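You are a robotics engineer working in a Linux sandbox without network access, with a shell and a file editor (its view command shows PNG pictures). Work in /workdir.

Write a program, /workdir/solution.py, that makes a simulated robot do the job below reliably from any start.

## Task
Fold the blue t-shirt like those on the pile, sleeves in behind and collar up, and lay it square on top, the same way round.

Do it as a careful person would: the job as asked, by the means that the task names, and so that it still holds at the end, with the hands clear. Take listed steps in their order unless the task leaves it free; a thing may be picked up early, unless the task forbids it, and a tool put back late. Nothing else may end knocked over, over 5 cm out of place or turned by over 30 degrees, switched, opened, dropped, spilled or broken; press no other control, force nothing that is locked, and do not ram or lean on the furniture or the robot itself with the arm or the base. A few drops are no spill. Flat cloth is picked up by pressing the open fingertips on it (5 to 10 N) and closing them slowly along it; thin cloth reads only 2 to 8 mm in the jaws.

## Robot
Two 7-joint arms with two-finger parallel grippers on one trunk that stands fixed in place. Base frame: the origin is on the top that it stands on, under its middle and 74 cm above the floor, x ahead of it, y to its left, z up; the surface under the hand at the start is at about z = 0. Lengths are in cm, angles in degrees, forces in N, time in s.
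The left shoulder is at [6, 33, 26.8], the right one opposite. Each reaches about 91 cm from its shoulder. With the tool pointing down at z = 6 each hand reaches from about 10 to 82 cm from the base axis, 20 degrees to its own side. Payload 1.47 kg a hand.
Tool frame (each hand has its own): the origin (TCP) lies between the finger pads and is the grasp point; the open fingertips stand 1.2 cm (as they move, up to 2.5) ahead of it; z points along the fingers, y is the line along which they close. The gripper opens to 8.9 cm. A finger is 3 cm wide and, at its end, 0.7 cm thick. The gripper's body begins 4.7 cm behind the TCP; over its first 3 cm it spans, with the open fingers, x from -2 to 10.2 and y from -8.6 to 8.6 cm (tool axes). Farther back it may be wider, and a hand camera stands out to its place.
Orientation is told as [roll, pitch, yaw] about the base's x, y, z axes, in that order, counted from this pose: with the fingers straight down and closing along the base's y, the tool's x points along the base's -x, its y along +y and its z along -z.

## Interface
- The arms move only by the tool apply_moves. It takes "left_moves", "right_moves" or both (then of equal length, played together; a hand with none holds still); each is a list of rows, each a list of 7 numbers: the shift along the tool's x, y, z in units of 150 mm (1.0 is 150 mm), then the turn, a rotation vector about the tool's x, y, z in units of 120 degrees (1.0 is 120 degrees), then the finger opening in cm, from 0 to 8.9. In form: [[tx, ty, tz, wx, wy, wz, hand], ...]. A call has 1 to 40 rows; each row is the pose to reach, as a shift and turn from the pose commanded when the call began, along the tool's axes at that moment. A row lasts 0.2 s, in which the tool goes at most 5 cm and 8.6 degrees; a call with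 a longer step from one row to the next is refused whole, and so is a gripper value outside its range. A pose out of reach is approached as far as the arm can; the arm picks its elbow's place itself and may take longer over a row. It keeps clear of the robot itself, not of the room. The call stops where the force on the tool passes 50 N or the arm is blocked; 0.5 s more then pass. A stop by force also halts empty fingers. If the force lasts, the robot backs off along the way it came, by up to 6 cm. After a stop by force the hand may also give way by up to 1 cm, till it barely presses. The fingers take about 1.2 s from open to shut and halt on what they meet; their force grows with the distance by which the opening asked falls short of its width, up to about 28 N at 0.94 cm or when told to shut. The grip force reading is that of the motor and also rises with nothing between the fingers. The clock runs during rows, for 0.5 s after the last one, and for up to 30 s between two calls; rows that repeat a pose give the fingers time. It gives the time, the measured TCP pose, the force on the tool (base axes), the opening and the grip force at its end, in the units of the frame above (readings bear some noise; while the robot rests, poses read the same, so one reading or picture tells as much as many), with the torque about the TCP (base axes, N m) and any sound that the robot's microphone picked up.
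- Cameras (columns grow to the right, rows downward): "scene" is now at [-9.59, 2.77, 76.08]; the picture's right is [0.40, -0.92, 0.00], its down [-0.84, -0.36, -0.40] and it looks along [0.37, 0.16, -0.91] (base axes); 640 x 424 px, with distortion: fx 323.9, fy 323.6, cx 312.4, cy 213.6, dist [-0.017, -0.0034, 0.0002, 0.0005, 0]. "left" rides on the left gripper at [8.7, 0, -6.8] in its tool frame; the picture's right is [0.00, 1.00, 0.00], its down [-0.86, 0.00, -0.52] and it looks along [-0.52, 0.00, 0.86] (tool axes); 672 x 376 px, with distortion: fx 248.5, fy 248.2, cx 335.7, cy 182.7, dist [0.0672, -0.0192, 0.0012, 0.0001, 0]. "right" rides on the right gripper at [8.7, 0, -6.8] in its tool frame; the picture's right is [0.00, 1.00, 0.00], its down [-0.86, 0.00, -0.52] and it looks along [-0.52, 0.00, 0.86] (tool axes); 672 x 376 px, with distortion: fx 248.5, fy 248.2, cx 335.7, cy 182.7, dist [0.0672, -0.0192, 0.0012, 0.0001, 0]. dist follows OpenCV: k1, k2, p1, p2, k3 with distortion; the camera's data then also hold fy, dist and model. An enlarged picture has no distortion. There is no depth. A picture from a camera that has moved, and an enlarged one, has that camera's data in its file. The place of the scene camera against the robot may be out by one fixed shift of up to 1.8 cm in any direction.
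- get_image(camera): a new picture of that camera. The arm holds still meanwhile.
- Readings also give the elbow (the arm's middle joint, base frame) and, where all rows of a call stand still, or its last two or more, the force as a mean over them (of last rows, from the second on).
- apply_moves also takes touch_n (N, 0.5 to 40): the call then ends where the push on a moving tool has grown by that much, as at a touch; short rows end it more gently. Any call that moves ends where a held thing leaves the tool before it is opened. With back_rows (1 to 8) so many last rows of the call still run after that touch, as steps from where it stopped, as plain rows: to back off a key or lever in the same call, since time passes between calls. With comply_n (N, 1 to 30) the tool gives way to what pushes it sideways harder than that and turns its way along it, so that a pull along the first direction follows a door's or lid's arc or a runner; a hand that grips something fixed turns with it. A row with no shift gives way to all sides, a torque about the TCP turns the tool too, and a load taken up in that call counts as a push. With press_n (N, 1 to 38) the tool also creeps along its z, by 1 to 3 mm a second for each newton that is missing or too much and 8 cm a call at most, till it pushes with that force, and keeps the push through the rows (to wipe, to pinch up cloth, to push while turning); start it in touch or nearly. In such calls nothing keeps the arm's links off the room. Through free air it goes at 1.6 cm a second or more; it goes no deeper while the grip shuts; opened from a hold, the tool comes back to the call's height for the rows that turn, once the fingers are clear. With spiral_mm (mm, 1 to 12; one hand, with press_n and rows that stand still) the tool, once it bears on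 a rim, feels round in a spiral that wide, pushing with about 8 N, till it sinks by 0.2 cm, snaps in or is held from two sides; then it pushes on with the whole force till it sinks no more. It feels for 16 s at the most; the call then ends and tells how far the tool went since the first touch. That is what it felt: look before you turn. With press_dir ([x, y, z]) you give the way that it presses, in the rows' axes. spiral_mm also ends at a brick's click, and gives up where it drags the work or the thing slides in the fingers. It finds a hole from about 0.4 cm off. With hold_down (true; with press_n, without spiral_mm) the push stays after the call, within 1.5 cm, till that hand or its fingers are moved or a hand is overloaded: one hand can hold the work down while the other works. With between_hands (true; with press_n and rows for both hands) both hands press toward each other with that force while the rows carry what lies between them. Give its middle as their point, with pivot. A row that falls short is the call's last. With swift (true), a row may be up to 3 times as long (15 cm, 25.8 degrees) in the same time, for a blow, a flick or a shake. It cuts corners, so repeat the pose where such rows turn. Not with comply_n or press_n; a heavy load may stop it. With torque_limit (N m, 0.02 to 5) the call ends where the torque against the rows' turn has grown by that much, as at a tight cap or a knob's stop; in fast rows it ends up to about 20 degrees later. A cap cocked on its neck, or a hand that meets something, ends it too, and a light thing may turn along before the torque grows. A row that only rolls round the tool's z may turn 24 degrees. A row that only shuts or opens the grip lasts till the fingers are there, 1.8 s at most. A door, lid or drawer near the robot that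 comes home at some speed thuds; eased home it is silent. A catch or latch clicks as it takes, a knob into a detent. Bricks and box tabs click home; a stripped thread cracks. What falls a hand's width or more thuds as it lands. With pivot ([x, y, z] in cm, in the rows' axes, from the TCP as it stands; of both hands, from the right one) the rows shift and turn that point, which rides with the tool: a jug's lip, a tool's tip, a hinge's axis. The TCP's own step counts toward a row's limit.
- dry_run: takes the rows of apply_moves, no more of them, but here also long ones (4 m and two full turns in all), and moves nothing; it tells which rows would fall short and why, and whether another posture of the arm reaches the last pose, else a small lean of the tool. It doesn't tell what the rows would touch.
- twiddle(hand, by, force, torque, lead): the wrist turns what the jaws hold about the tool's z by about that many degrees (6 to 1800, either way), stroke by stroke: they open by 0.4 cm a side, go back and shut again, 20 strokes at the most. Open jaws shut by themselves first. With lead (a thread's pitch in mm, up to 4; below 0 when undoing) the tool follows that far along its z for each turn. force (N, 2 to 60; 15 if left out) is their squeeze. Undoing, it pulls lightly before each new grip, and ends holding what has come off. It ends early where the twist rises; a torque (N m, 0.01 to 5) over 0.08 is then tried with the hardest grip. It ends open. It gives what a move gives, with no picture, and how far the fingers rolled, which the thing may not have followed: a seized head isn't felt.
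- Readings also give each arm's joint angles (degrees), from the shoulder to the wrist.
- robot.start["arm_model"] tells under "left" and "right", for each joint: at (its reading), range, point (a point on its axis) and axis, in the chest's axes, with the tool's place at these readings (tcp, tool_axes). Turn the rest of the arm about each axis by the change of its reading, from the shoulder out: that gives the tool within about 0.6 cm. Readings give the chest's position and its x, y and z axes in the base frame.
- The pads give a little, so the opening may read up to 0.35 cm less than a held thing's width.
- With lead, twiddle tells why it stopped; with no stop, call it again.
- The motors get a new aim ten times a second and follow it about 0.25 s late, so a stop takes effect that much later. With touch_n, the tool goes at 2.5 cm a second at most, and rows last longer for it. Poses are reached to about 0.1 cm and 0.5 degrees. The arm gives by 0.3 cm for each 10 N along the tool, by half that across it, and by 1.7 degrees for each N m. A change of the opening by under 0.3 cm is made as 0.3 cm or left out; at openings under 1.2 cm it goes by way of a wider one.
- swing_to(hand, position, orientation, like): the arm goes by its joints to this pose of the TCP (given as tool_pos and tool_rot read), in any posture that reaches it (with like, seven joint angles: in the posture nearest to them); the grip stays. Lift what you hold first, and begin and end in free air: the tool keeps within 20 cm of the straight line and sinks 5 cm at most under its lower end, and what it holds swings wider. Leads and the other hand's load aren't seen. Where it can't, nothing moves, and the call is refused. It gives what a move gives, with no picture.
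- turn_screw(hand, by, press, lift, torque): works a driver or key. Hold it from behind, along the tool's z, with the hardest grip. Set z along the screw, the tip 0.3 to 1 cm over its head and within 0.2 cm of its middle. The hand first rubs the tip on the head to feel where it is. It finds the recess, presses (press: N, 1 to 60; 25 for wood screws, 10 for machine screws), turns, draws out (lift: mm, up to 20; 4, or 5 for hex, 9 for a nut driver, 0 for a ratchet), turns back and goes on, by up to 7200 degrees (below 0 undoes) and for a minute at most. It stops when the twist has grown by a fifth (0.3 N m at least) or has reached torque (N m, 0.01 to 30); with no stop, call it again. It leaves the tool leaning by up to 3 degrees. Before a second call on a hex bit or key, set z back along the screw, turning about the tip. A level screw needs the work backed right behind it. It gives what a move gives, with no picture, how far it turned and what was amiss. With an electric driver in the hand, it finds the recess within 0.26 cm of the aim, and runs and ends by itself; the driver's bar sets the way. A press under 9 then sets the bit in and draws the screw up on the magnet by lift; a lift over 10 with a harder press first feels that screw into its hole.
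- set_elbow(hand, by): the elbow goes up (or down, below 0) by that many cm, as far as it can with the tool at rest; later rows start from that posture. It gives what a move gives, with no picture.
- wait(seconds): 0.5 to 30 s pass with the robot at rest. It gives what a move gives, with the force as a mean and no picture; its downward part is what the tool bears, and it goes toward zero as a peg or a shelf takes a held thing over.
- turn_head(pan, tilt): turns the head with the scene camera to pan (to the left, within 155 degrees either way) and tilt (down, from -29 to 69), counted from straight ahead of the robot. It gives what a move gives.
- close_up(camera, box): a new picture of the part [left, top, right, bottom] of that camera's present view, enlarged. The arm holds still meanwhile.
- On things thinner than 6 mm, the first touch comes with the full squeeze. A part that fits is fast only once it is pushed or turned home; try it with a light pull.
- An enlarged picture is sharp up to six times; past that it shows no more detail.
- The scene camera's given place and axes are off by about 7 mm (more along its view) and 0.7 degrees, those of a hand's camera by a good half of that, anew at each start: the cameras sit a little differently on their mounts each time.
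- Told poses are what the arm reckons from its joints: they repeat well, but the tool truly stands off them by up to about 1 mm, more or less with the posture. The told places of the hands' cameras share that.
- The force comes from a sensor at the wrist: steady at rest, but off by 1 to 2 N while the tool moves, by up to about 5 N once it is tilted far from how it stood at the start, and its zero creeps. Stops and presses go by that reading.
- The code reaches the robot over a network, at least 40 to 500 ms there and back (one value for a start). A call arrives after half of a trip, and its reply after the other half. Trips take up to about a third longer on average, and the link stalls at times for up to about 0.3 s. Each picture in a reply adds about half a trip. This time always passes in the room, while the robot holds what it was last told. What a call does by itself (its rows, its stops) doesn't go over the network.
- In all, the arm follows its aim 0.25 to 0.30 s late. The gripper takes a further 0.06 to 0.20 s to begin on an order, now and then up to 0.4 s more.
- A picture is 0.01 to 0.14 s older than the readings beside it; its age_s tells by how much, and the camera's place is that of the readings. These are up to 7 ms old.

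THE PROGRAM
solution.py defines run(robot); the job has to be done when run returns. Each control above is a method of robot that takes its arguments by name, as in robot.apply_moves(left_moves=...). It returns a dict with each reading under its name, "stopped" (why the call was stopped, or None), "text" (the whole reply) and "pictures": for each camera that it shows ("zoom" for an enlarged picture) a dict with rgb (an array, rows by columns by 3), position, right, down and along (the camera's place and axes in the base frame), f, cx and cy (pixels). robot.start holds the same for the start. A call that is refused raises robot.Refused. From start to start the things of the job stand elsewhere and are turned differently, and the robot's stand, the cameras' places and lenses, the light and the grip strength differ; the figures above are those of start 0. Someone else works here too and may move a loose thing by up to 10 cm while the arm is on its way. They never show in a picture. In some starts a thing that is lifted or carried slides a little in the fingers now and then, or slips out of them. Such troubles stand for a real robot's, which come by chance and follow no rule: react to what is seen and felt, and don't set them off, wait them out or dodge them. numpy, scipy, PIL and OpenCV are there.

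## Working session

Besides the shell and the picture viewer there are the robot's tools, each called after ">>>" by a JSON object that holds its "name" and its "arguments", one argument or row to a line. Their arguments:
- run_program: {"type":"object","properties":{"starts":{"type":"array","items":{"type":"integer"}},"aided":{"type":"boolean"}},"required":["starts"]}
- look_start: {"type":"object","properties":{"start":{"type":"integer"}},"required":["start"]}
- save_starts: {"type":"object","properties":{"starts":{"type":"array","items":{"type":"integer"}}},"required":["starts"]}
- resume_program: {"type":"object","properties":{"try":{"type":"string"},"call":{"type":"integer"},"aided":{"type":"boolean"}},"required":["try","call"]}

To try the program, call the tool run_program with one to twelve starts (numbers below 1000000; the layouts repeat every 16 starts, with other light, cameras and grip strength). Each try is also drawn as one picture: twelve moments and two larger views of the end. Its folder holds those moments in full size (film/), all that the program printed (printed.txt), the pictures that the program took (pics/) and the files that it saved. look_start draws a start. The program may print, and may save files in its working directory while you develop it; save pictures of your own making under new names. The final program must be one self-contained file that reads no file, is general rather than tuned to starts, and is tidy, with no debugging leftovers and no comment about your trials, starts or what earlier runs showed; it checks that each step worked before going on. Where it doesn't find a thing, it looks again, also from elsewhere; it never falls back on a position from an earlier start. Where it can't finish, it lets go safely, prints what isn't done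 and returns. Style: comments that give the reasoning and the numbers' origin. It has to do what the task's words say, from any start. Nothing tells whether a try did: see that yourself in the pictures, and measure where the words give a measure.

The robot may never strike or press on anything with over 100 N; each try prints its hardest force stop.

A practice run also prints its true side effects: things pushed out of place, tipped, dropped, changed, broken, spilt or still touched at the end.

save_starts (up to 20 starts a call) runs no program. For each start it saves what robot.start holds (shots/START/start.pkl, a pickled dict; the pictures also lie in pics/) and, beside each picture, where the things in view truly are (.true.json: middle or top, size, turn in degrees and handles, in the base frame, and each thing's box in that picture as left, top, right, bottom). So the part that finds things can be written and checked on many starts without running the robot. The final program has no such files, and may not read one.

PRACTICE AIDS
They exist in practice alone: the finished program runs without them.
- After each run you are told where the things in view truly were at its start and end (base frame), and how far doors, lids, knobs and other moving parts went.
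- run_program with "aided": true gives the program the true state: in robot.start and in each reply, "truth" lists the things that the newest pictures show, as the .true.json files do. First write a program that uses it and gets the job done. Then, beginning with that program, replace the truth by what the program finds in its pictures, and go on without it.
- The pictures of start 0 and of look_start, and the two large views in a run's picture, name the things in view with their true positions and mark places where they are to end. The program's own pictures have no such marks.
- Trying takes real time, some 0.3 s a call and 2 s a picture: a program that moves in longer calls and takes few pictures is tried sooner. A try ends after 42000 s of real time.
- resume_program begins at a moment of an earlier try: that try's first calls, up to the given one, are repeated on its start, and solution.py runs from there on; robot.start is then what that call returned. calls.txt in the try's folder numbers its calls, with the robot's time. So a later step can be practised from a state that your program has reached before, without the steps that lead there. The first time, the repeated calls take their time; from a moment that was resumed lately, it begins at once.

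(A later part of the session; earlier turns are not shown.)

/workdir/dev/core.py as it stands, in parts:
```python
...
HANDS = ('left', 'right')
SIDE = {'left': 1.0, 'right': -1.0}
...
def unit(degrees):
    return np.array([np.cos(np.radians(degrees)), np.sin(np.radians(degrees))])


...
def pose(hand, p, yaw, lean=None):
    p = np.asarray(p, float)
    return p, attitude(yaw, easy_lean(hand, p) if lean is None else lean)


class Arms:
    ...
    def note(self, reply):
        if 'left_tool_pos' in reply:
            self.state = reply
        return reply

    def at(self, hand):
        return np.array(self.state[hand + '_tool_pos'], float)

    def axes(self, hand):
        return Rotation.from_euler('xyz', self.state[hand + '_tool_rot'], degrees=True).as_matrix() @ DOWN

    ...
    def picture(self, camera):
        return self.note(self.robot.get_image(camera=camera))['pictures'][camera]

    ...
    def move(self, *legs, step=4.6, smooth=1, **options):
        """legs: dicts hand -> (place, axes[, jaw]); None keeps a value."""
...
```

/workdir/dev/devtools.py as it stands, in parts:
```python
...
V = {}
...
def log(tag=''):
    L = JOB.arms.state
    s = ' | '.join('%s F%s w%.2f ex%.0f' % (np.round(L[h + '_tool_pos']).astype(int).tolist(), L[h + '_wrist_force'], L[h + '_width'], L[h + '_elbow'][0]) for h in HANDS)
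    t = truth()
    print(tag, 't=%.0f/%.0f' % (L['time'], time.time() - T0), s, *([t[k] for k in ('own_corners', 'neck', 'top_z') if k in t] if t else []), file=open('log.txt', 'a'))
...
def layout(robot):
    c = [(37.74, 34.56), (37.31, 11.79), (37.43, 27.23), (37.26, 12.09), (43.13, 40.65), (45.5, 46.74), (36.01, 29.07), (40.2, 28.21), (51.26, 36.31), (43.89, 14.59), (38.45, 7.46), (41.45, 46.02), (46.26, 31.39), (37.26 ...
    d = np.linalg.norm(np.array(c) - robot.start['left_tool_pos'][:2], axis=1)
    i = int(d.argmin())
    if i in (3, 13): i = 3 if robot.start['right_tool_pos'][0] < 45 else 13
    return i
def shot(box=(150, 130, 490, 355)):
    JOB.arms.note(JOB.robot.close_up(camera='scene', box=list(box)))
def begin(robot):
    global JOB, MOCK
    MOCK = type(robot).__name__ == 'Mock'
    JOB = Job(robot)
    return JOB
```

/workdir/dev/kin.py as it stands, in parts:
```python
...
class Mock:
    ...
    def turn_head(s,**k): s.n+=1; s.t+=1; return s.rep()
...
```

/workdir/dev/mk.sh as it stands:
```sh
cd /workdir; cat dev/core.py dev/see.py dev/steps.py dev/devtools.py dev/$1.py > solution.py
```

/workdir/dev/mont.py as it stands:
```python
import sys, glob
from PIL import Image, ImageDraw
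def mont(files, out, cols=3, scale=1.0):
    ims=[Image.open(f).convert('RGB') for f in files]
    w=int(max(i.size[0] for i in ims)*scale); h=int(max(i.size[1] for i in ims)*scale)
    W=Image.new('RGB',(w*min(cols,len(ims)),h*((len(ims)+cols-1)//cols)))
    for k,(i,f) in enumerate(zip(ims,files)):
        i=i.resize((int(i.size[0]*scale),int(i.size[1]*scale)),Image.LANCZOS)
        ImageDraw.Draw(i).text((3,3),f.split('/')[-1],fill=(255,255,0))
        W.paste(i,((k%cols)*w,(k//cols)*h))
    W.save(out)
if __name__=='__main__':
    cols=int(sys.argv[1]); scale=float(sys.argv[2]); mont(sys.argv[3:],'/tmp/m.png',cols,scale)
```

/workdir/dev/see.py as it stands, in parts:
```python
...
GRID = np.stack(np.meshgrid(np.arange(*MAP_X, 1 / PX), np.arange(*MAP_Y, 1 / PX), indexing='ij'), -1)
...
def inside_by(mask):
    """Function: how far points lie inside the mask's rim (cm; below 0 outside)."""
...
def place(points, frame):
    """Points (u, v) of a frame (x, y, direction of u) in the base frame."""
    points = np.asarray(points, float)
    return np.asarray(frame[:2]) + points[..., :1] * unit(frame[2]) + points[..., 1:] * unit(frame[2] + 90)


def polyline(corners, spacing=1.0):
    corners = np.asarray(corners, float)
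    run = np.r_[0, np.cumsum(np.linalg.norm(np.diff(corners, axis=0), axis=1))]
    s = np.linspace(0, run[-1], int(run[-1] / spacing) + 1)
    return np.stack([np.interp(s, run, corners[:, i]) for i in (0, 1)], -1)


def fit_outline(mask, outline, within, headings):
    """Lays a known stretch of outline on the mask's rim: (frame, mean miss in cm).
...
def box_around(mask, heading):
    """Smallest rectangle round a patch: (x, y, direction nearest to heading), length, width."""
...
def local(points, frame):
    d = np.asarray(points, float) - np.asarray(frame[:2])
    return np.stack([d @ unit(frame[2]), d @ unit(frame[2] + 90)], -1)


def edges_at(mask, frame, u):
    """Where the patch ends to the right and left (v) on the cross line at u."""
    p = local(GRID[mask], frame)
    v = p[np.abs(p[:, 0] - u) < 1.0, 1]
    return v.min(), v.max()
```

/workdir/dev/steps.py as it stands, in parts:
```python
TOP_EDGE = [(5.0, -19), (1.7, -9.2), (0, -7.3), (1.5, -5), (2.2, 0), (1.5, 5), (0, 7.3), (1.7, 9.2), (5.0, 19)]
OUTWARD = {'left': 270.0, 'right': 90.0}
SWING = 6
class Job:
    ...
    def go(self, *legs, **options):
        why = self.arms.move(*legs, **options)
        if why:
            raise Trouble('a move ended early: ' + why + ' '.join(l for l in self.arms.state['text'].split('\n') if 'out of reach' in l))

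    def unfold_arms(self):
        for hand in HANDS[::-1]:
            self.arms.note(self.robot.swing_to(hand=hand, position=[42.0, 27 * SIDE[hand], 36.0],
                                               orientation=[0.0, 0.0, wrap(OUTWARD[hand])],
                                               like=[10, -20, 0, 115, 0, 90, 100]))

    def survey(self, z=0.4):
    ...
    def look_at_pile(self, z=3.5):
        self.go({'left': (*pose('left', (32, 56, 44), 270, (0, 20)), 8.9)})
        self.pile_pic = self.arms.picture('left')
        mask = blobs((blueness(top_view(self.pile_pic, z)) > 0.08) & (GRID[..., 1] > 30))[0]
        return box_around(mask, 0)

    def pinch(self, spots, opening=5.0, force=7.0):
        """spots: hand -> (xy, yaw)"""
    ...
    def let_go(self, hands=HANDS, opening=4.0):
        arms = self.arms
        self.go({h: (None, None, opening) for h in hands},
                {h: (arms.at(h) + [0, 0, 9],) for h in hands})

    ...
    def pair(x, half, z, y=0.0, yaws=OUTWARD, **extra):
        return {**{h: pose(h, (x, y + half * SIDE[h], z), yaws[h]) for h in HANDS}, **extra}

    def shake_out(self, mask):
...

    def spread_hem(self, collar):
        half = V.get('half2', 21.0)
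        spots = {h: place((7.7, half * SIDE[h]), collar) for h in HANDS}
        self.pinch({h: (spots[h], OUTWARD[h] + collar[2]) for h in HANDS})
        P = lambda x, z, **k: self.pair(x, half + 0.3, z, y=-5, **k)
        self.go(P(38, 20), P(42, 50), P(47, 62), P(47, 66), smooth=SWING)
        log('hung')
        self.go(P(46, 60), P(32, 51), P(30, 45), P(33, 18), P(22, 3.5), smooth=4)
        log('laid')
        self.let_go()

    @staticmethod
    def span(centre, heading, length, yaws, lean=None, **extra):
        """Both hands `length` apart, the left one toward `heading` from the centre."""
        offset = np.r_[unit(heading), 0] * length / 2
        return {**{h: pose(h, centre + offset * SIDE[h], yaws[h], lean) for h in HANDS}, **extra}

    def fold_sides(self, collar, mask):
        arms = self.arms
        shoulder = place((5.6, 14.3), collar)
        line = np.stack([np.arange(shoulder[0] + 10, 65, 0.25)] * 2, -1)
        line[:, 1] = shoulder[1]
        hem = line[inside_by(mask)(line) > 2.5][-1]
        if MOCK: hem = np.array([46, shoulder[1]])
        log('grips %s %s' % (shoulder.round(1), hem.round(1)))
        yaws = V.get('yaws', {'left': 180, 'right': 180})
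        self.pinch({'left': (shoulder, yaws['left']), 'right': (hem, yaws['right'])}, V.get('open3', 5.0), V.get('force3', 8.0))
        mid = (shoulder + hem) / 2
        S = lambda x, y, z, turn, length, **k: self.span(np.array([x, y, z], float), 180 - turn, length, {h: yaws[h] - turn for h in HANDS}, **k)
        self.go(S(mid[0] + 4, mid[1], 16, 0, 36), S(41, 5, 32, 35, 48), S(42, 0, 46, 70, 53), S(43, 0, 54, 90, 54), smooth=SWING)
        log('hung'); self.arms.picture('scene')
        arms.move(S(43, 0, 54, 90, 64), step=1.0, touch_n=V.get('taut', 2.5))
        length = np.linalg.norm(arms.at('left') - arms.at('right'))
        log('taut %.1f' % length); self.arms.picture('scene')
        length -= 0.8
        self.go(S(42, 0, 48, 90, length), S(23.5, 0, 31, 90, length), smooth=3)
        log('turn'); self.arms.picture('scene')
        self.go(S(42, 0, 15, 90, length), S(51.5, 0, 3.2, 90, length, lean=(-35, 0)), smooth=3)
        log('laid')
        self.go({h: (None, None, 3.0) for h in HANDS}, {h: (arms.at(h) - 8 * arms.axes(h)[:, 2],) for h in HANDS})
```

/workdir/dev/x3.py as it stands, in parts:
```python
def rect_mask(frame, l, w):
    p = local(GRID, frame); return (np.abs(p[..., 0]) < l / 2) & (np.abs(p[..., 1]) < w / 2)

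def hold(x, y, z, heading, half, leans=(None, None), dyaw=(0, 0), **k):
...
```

View /tmp/m.png

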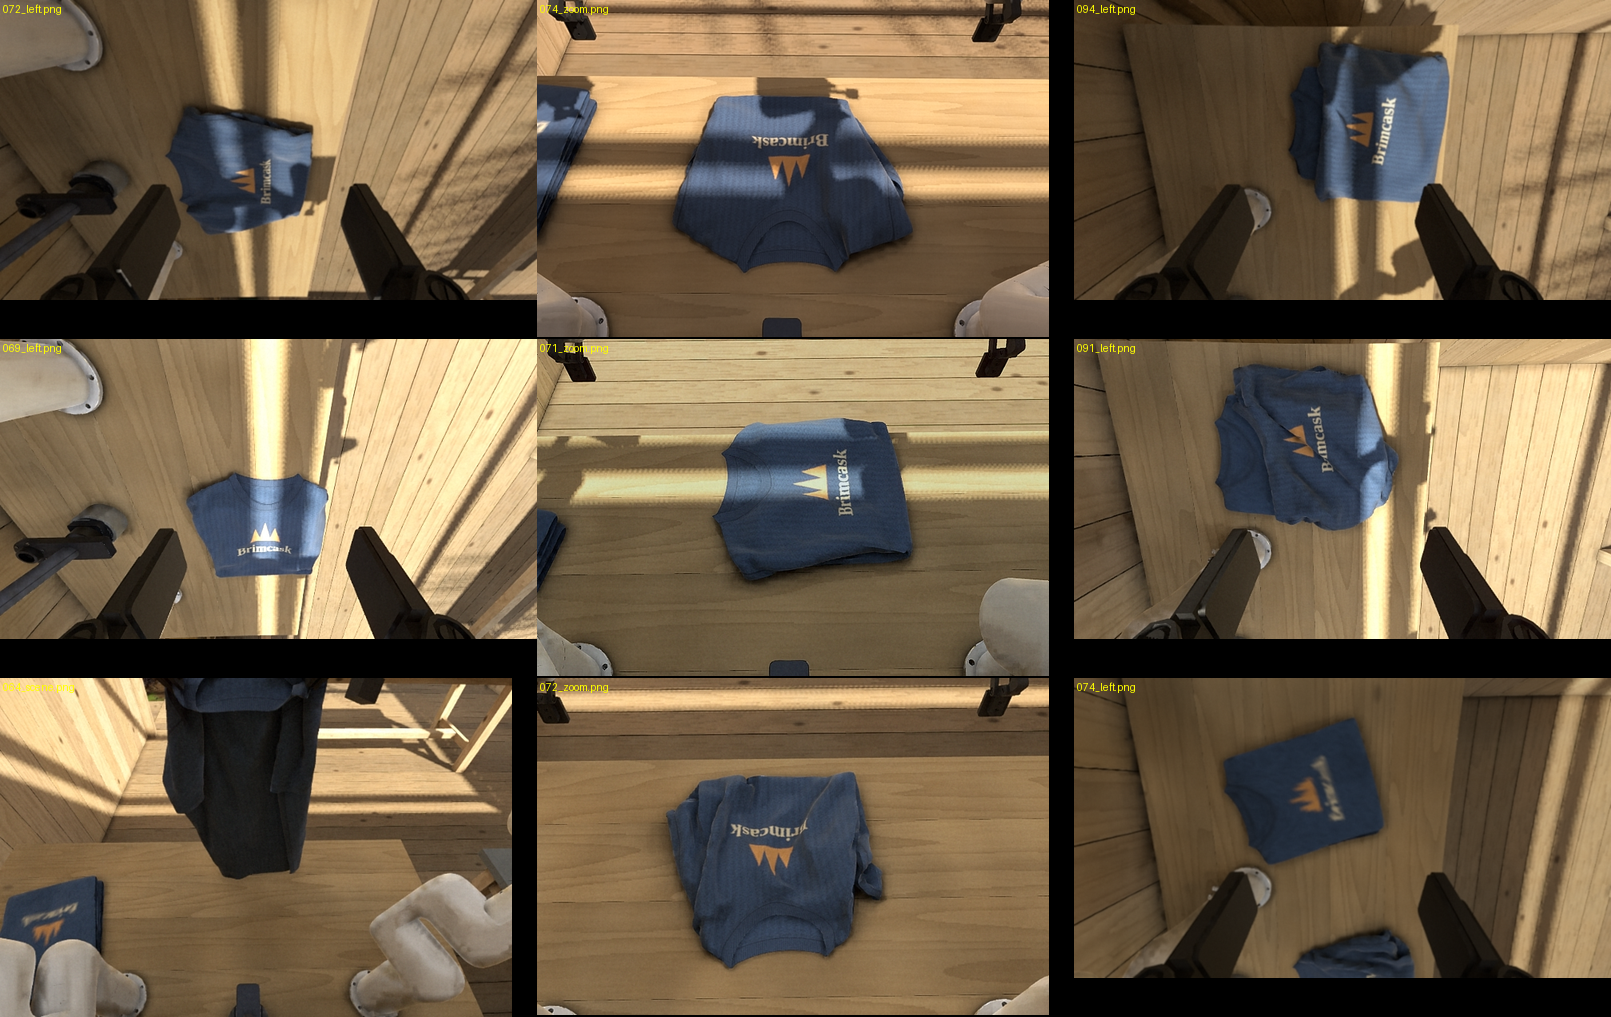

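```bash
cd /workdir
python3 - <<'E'
s=open('/workdir/dev/steps.py').read()
a=s.index("    def spread_hem"); 
s=s[:a]+'''    def spread_hem(self, collar):
        half = V.get('half2', 21.0)
        yaws = V.get('yaws2', OUTWARD)
        spots = {h: place((V.get('u2', 7.7), half * SIDE[h]), collar) for h in HANDS}
        self.pinch({h: (spots[h], yaws[h] + collar[2]) for h in HANDS}, V.get('open2', 5.0))
        half -= V.get('less2', 0)
        P = lambda x, z, **k: self.pair(x, half + 0.3, z, y=-3, yaws=yaws, **k)
        self.go(P(38, 20), P(42, 50), P(47, 62), P(47, 66), P(47, 66, rows=2), P(46, 60), P(32, 51), P(30, 45), P(33, 18), P(21, 6), P(21, 5), P(21 + V.get('back2', 4), 3.5, rows=3), smooth=4)
        log('laid')
        self.let_go()
        return np.array([14.0 + V.get('back2', 4), -3, 0])

    @staticmethod
    def span(centre, heading, length, yaws, lean=None, **extra):
        """Both hands `length` apart, the left one toward `heading` from the centre."""
        offset = np.r_[unit(heading), 0] * length / 2
        return {**{h: pose(h, centre + offset * SIDE[h], yaws[h], lean) for h in HANDS}, **extra}

    def fold_sides(self, collar, mask):
        arms = self.arms
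        shoulder = place((5.8, 14.3), collar)
        line = np.stack([np.arange(shoulder[0] + 10, 65, 0.25)] * 2, -1)
        line[:, 1] = shoulder[1]
        hem = line[inside_by(mask)(line) > 2.5][-1] if not MOCK else np.array([48, shoulder[1]])
        log('grips %s %s' % (shoulder.round(1), hem.round(1)))
        yaws = {'left': 180, 'right': 180}
        self.pinch({'left': (shoulder, yaws['left']), 'right': (hem, yaws['right'])}, V.get('open3', 5.0), V.get('force3', 8.0))
        mid = (shoulder + hem) / 2
        S = lambda x, y, z, turn, length, **k: self.span(np.array([x, y, z], float), 180 - turn, length, {h: yaws[h] - turn for h in HANDS}, **k)
        Y = -3
        self.go(S(mid[0] + 4, mid[1], 16, 0, 36), S(41, 5, 32, 35, 48), S(42, Y, 46, 70, 52), S(43, Y, 54, 90, 53), smooth=SWING)
        arms.move(S(43, Y, 54, 90, 66), step=1.0, touch_n=2.5)
        length = np.linalg.norm(arms.at('left') - arms.at('right'))
        log('taut %.1f' % length)
        length -= 0.8
        self.go(S(42, Y, 48, 90, length), S(23.5, Y, 31, 90, length), smooth=3)
        self.go(S(42, Y, 15, 90, length), S(51.5, Y, 3.2, 90, length, lean=(-35, 0)), smooth=3)
        log('laid')
        self.back_off()

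    def back_off(self, hands=HANDS, opening=3.0):
        arms = self.arms
        self.go({h: (None, None, opening) for h in hands}, {h: (arms.at(h) - 8 * arms.axes(h)[:, 2],) for h in hands})

    @staticmethod
    def hold(x, y, z, heading, half, leans=(None, None), **extra):
        """Hands either side of (x, y) across a cloth whose u points to heading."""
        offset = np.r_[unit(heading + 90), 0] * half
        return {**{h: pose(h, np.array([x, y, z]) + offset * SIDE[h], 270 + heading, lean) for h, lean in zip(HANDS, leans)}, **extra}

    def fold_half(self, mask):
        f, l, w = box_around(mask, -90)
        log('strip %s %.1f %.1f' % (f.round(1), l, w))
        L = V.get('L', 37.2)
        u = -l / 2 + L
        lo, hi = edges_at(mask, f, u)
        spots = {'left': place((u, hi - 2.3), f), 'right': place((u, lo + 2.3), f)}
        half = (hi - lo) / 2 - 2.0
        x, y = (spots['left'] + spots['right']) / 2
        self.pinch({h: (spots[h], 270 + f[2]) for h in HANDS}, V.get('open4', 4.0))
        top = 67.3 - L + V.get('dz4', 1.0)
        H = lambda x, y, z, heading, *a, **k: self.hold(x, y, z, heading, half, *a, **k)
        if V.get('turn', 'table') == 'table':
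            self.go(H(x, y + 12, 16, -90, (None, (0, 25))), H(x, y + 24, top, -90, (None, (0, 40))), H(x, y + 24, top, -90, (None, (0, 40))),
                    H(x, y + 6, top - 14, -90, (None, (0, 15))), H(x, y - 7, 5, -90), smooth=V.get('smooth4', 2))
            log('laid'); shot((150, 150, 490, 375))
            self.go(H(x + 5, y - 8, 5, -72), H(x + 11, y - 6, 5, -45), H(x + 15, y, 5, -20), H(x + 15, y + 6, 4.5, 0), H(x + 15, y + 6, 3.6, 0, ((-25, 0),) * 2), step=3.0)
        else:
            self.go(H(x, y + 12, 16, -85, (None, (0, 25))), H(x - 6, y + 20, top - 5, -50, (None, (0, 25))), H(24, y + 18, top - 3, -10), H(21, y + 17, top, 0),
                    H(38, y + 17, top - 13, 0), H(52, y + 17, 3.6, 0, ((-25, 0),) * 2), smooth=V.get('smooth4', 3))
        log('turned')
        self.back_off()

    def slide(self, mask, pile):
        f, l, w = box_around(mask, 0)
        log('packet %s %.1f %.1f' % (f.round(1), l, w))
        u = V.get('u5', 1.5)
        lo, hi = edges_at(mask, f, u)
        v = hi - V.get('in5', 2.8)
        spot = place((u, v), f)
        yaw = V.get('yaw5', 180)
        self.go({'left': pose('left', (*spot, 25), yaw + f[2])})
        self.pinch({'left': (spot, yaw + f[2])}, V.get('open5', 5.0), 9.0)
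        goal = place((u, v), pile)
        side = unit(pile[2] + 90)
        near = place((-18.6, -14.3), pile)[0]
        goal = goal + unit(pile[2]) * max(0, 12 - near)
        before = goal - side * 36
        before[0] = max(before[0], 35)
        z = V.get('z5', 13)
        P = lambda p, z, heading: {'left': pose('left', (*p, z), yaw + heading)}
        self.go(P((spot + before) / 2, z * 0.7, f[2]), P(before, z, pile[2]), P(goal - side * 26, z + 1, pile[2]), step=3.0, smooth=2)
        log('climbing'); self.arms.note(self.robot.turn_head(pan=35, tilt=52)); self.arms.picture('scene')
        self.go(P(goal - side * 16, z, pile[2]), P(goal - side * 4, 7.8, pile[2]), P(goal, 7.4, pile[2]), step=3.0, smooth=2)
        log('slid')
        self.back_off(['left'], 4.0)
'''
s=s.replace("pose('left', (32, 56, 44), 270, (0, 20))","pose('left', (37, 58, 44), 270, (0, 17))")
open('/workdir/dev/steps.py','w').write(s)
s=open('/workdir/dev/devtools.py').read()
s+='''def rect_mask(frame, l, w):
    p = local(GRID, frame); return (np.abs(p[..., 0]) < l / 2) & (np.abs(p[..., 1]) < w / 2)
'''
open('/workdir/dev/devtools.py','w').write(s)
E
cat > dev/x4.py <<'E'
def run(robot):
    job = begin(robot)
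    ALONG = {'yaws2': {'left': 180, 'right': 180}, 'less2': 1.5}
    V.update({0: {},
              1: {'turn': 'air', 'yaw5': 270},
              2: {**ALONG, 'dz4': -1, 'z5': 10},
              3: {**ALONG, 'half2': 19.5, 'u2': 7.3, 'back2': 2, 'turn': 'air'},
              4: {'half2': 22, 'L': 38.2, 'z5': 16, 'open3': 6.0},
              5: {**ALONG, 'open2': 4, 'less2': 1, 'back2': 2, 'dz4': 3, 'yaw5': 270, 'open3': 4.0},
              7: {'half2': 20, 'open2': 3.5, 'u2': 7.2, 'turn': 'air', 'dz4': -1, 'open3': 4.0, 'in5': 1.5, 'open5': 6},
              8: {'half2': 23, 'u2': 8.5, 'open4': 5.5, 'smooth4': 1, 'z5': 10, 'in5': 4}}.get(layout(robot), {}))
    job.arms.note(robot.turn_head(pan=0, tilt=52))
    job.unfold_arms()
    pile, pl, pw = job.look_at_pile() if not MOCK else (np.array([[19, 57.6, -8], [36.6, 67.6, -10], [22.3, 58.4, 18]][layout(robot) % 3]), 0, 0)
    log('pile %s %.1f %.1f' % (pile.round(1), pl, pw))
    job.shake_out(job.survey(1.2))
    mask = job.survey()
    collar, miss = fit_outline(mask, polyline(TOP_EDGE), (8, 0), range(-30, 31, 5))
    log('collar %s %.2f' % (collar.round(1), miss))
    if MOCK: collar = np.array([28, 0, 0])
    guess = job.spread_hem(collar)
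    mask = job.survey(); shot((150, 150, 490, 375))
    collar, miss = fit_outline(mask, polyline(TOP_EDGE), (8, 0), range(-30, 31, 5))
    log('collar %s %.2f' % (collar.round(1), miss))
    if MOCK or miss > 0.3 or np.linalg.norm(collar[:2] - guess[:2]) > 4.5: collar = guess
    job.fold_sides(collar, mask)
    mask = job.survey(0.8); shot((150, 150, 490, 375))
    job.fold_half(mask if not MOCK else rect_mask((38, -3, -90), 68, 27.5))
    mask = job.survey(1.0); shot((150, 150, 490, 375))
    job.slide(mask if not MOCK else rect_mask((35, 0, 0), 37, 28), pile)
    try: job.look_at_pile()
    except Exception: pass
    log('end')
E
sh dev/mk.sh x4; for s in 0 1 2 3 4 5 7 8; do echo S $s; python3 dev/kin.py $s | tail -12; done
```

```text
S 0
sim time 114.8
S 1
sim time 110.70000000000002
S 2
sim time 116.00000000000001
S 3
sim time 114.10000000000001
S 4
sim time 115.60000000000001
S 5
sim time 114.99999999999999
S 7
sim time 112.90000000000002
S 8
sim time 114.20000000000002
```

>>> {"name": "run_program", "arguments": {
  "starts": [0,1,2,3,4,5,7,8],
  "aided": true
}}

```text
start 0: the program ran to its end; ended at 146 s after 60 calls; force stops 0; side effects: none; picture: runs/013_start0/film.png
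truly, at the start (base frame, cm): blue t-shirt middle [29.4, 14.8, 0.8], its own corners (two of the hem, then the upper outer ends) [[41.3, -8.5, 1.6], [46.5, 27.2, 1.6], [20.6, 43.6, 0.3], [17.8, 2.8, 0.9]], the middle of its top edge [10.5, 13.8, 0.6], 55% lying open
truly, at the end (base frame, cm): blue t-shirt middle [37.0, 71.2, 4.4], its own corners (two of the hem, then the upper outer ends) [[30.7, 61.8, 1.4], [35.3, 80.0, 4.1], [29.2, 76.7, 4.3], [27.2, 69.3, 4.0]], the middle of its top edge [21.7, 68.4, 4.1], 27% lying open

start 1: the program ran to its end; ended at 138 s after 58 calls; force stops 0; side effects: none; picture: runs/013_start1/film.png
truly, at the start (base frame, cm): blue t-shirt middle [27.6, -5.7, 0.8], its own corners (two of the hem, then the upper outer ends) [[46.4, -23.9, 1.6], [39.9, 11.5, 1.6], [10.1, 18.8, 0.3], [20.5, -20.8, 0.9]], the middle of its top edge [10.0, -12.7, 0.6], 55% lying open
truly, at the end (base frame, cm): blue t-shirt middle [36.2, 44.4, 3.0], its own corners (two of the hem, then the upper outer ends) [[34.9, 30.1, 0.2], [31.4, 38.4, 0.7], [30.9, 54.4, 4.6], [32.2, 28.4, 0.1]], the middle of its top edge [21.4, 51.6, 4.1], 30% lying open; folded blue t-shirt middle [19.5, 58.9, 2.9], turned 87.0 degrees

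start 2: the program ran to its end; ended at 150 s after 60 calls; force stops 0; side effects: none; picture: runs/013_start2/film.png
truly, at the start (base frame, cm): blue t-shirt middle [31.8, 4.5, 0.8], its own corners (two of the hem, then the upper outer ends) [[49.5, -14.8, 1.6], [45.1, 21.0, 1.6], [15.7, 30.0, 0.3], [23.8, -10.1, 0.9]], the middle of its top edge [13.8, -1.4, 0.6], 55% lying open; folded blue t-shirt middle [23.0, 59.2, 2.9], turned 85.0 degrees
truly, at the end (base frame, cm): blue t-shirt middle [37.2, 56.9, 4.1], its own corners (two of the hem, then the upper outer ends) [[35.8, 48.5, 0.1], [30.0, 60.6, 4.1], [31.4, 52.0, 5.8], [30.1, 56.1, 4.0]], the middle of its top edge [24.4, 55.0, 4.1], 24% lying open; folded blue t-shirt middle [24.0, 64.2, 2.9], turned 97.0 degrees

start 3: the program ran to its end; ended at 177 s after 58 calls; force stops 0; side effects: none; picture: runs/013_start3/film.png
truly, at the start (base frame, cm): blue t-shirt middle [30.1, -3.5, 0.8], its own corners (two of the hem, then the upper outer ends) [[51.4, -18.8, 1.6], [39.8, 15.4, 1.6], [9.2, 18.2, 0.3], [25.3, -19.4, 0.9]], the middle of its top edge [13.7, -13.0, 0.6], 55% lying open
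truly, at the end (base frame, cm): blue t-shirt middle [38.2, 54.0, 5.6], its own corners (two of the hem, then the upper outer ends) [[30.4, 40.5, 1.7], [31.9, 59.9, 4.4], [33.8, 53.5, 6.0], [28.5, 49.9, 4.0]], the middle of its top edge [23.4, 57.0, 4.4], 24% lying open; folded blue t-shirt middle [37.1, 55.6, 2.9], turned 85.0 degrees; folded blue t-shirt middle [35.5, 55.9, 0.9], turned 83.0 degrees

start 4: the program ran to its end; ended at 149 s after 60 calls; force stops 0; side effects: none; picture: runs/013_start4/film.png
truly, at the start (base frame, cm): blue t-shirt middle [33.6, 11.5, 0.8], its own corners (two of the hem, then the upper outer ends) [[52.2, -6.9, 1.6], [46.1, 28.6, 1.6], [16.4, 36.3, 0.3], [26.3, -3.4, 0.9]], the middle of its top edge [15.9, 4.8, 0.6], 55% lying open; folded blue t-shirt middle [31.3, 64.1, 2.9], turned 95.0 degrees; folded blue t-shirt middle [29.8, 63.0, 0.9], turned 93.0 degrees
truly, at the end (base frame, cm): blue t-shirt middle [34.7, 61.7, 5.5], its own corners (two of the hem, then the upper outer ends) [[29.1, 49.1, 0.4], [31.4, 67.3, 4.4], [27.8, 59.4, 5.8], [30.4, 49.1, 4.8]], the middle of its top edge [19.8, 59.1, 4.1], 25% lying open; folded blue t-shirt middle [31.3, 64.1, 2.9], turned 95.0 degrees; folded blue t-shirt middle [29.8, 63.0, 0.9], turned 93.0 degrees

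start 5: the program ran to its end; ended at 138 s after 60 calls; force stops 0; side effects: none; picture: runs/013_start5/film.png
truly, at the start (base frame, cm): blue t-shirt middle [33.3, 12.5, 0.8], its own corners (two of the hem, then the upper outer ends) [[50.9, -6.9, 1.6], [46.6, 28.9, 1.6], [17.4, 38.1, 0.3], [25.2, -2.1, 0.9]], the middle of its top edge [15.3, 6.6, 0.6], 55% lying open; folded blue t-shirt middle [31.6, 62.3, 2.9], turned 85.0 degrees; folded blue t-shirt middle [29.9, 62.6, 0.9], turned 82.0 degrees
truly, at the end (base frame, cm): blue t-shirt middle [33.2, 58.5, 5.4], its own corners (two of the hem, then the upper outer ends) [[22.2, 48.5, 0.2], [31.1, 71.0, 4.1], [27.8, 64.8, 4.0], [23.1, 47.8, 3.7]], the middle of its top edge [23.7, 53.4, 4.1], 24% lying open; folded blue t-shirt middle [31.6, 62.3, 2.9], turned 85.0 degrees; folded blue t-shirt middle [29.9, 62.6, 0.9], turned 82.0 degrees

start 7: the program crashed; ended at 48 s after 20 calls; force stops 0; side effects: staff tee is still touched; picture: runs/013_start7/film.png
truly, at the start (base frame, cm): blue t-shirt middle [32.0, 0.4, 0.8], its own corners (two of the hem, then the upper outer ends) [[50.0, -18.6, 1.6], [45.0, 17.1, 1.6], [15.6, 25.6, 0.3], [24.3, -14.4, 0.9]], the middle of its top edge [14.2, -5.9, 0.6], 55% lying open; folded blue t-shirt middle [29.6, 58.9, 2.9], turned 74.0 degrees; folded blue t-shirt middle [28.1, 58.2, 0.9], turned 72.0 degrees
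truly, at the end (base frame, cm): blue t-shirt middle [47.4, -0.3, 1.8], its own corners (two of the hem, then the upper outer ends) [[46.0, -20.5, 1.6], [44.5, 20.6, 1.9], [42.6, 25.2, 0.1], [41.8, -24.5, 0.1]], the middle of its top edge [30.4, 1.3, 0.2], 37% lying open; folded blue t-shirt middle [29.6, 58.9, 2.9], turned 74.0 degrees; folded blue t-shirt middle [28.1, 58.2, 0.9], turned 72.0 degrees
Traceback (most recent call last):
  File "solution.py", line 451, in run
    guess = job.spread_hem(collar)
  File "solution.py", line 313, in spread_hem
    self.go(P(38, 20), P(42, 50), P(47, 62), P(47, 66), P(47, 66, rows=2), P(46, 60), P(32, 51), P(30, 45), P(33, 18), P(21, 6), P(21, 5), P(21 + V.get('back2', 4), 3.5, rows=3), smooth=4)
    ~~~~~~~^^^^^^^^^^^^^^^^^^^^^^^^^^^^^^^^^^^^^^^^^^^^^^^^^^^^^^^^^^^^^^^^^^^^^^^^^^^^^^^^^^^^^^^^^^^^^^^^^^^^^^^^^^^^^^^^^^^^^^^^^^^^^^^^^^^^^^^^^^^^^^^^^^^^^^^^^^^^^^^^^^^^^^^^^^^^^^^^^
  File "solution.py", line 251, in go
    raise Trouble('a move ended early: ' + why + ' '.join(l for l in self.arms.state['text'].split('\n') if 'out of reach' in l))
<run_path>.Trouble: a move ended early: stopped in row 4 (right hand): the held thing left the tool; the commanded pose is now the measured one

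start 8: the program ran to its end; ended at 139 s after 60 calls; force stops 0; side effects: none; picture: runs/013_start8/film.png
truly, at the start (base frame, cm): blue t-shirt middle [31.7, -3.1, 0.8], its own corners (two of the hem, then the upper outer ends) [[46.4, -24.8, 1.6], [47.3, 11.2, 1.6], [19.6, 24.4, 0.3], [21.7, -16.4, 0.9]], the middle of its top edge [13.1, -6.4, 0.6], 55% lying open; folded blue t-shirt middle [22.3, 58.4, 2.9], turned 108.0 degrees
truly, at the end (base frame, cm): blue t-shirt middle [29.9, 58.0, 4.5], its own corners (two of the hem, then the upper outer ends) [[21.0, 43.4, 3.1], [22.8, 71.4, 4.2], [22.0, 59.9, 5.3], [22.2, 55.5, 4.9]], the middle of its top edge [15.5, 51.7, 4.2], 26% lying open
```

```bash
cd /workdir; rm -f /tmp/m.png; python3 dev/mont.py 5 0.5 $(for s in 0 1 2 3 4 5 8; do z=($(ls runs/013_start$s/pics/*zoom.png)); echo ${z[0]} ${z[1]} ${z[-1]} $(ls runs/013_start$s/pics/*scene.png | tail -1) $(ls runs/013_start$s/pics/*left.png | tail -1); done)
```

```text
(no output)
```

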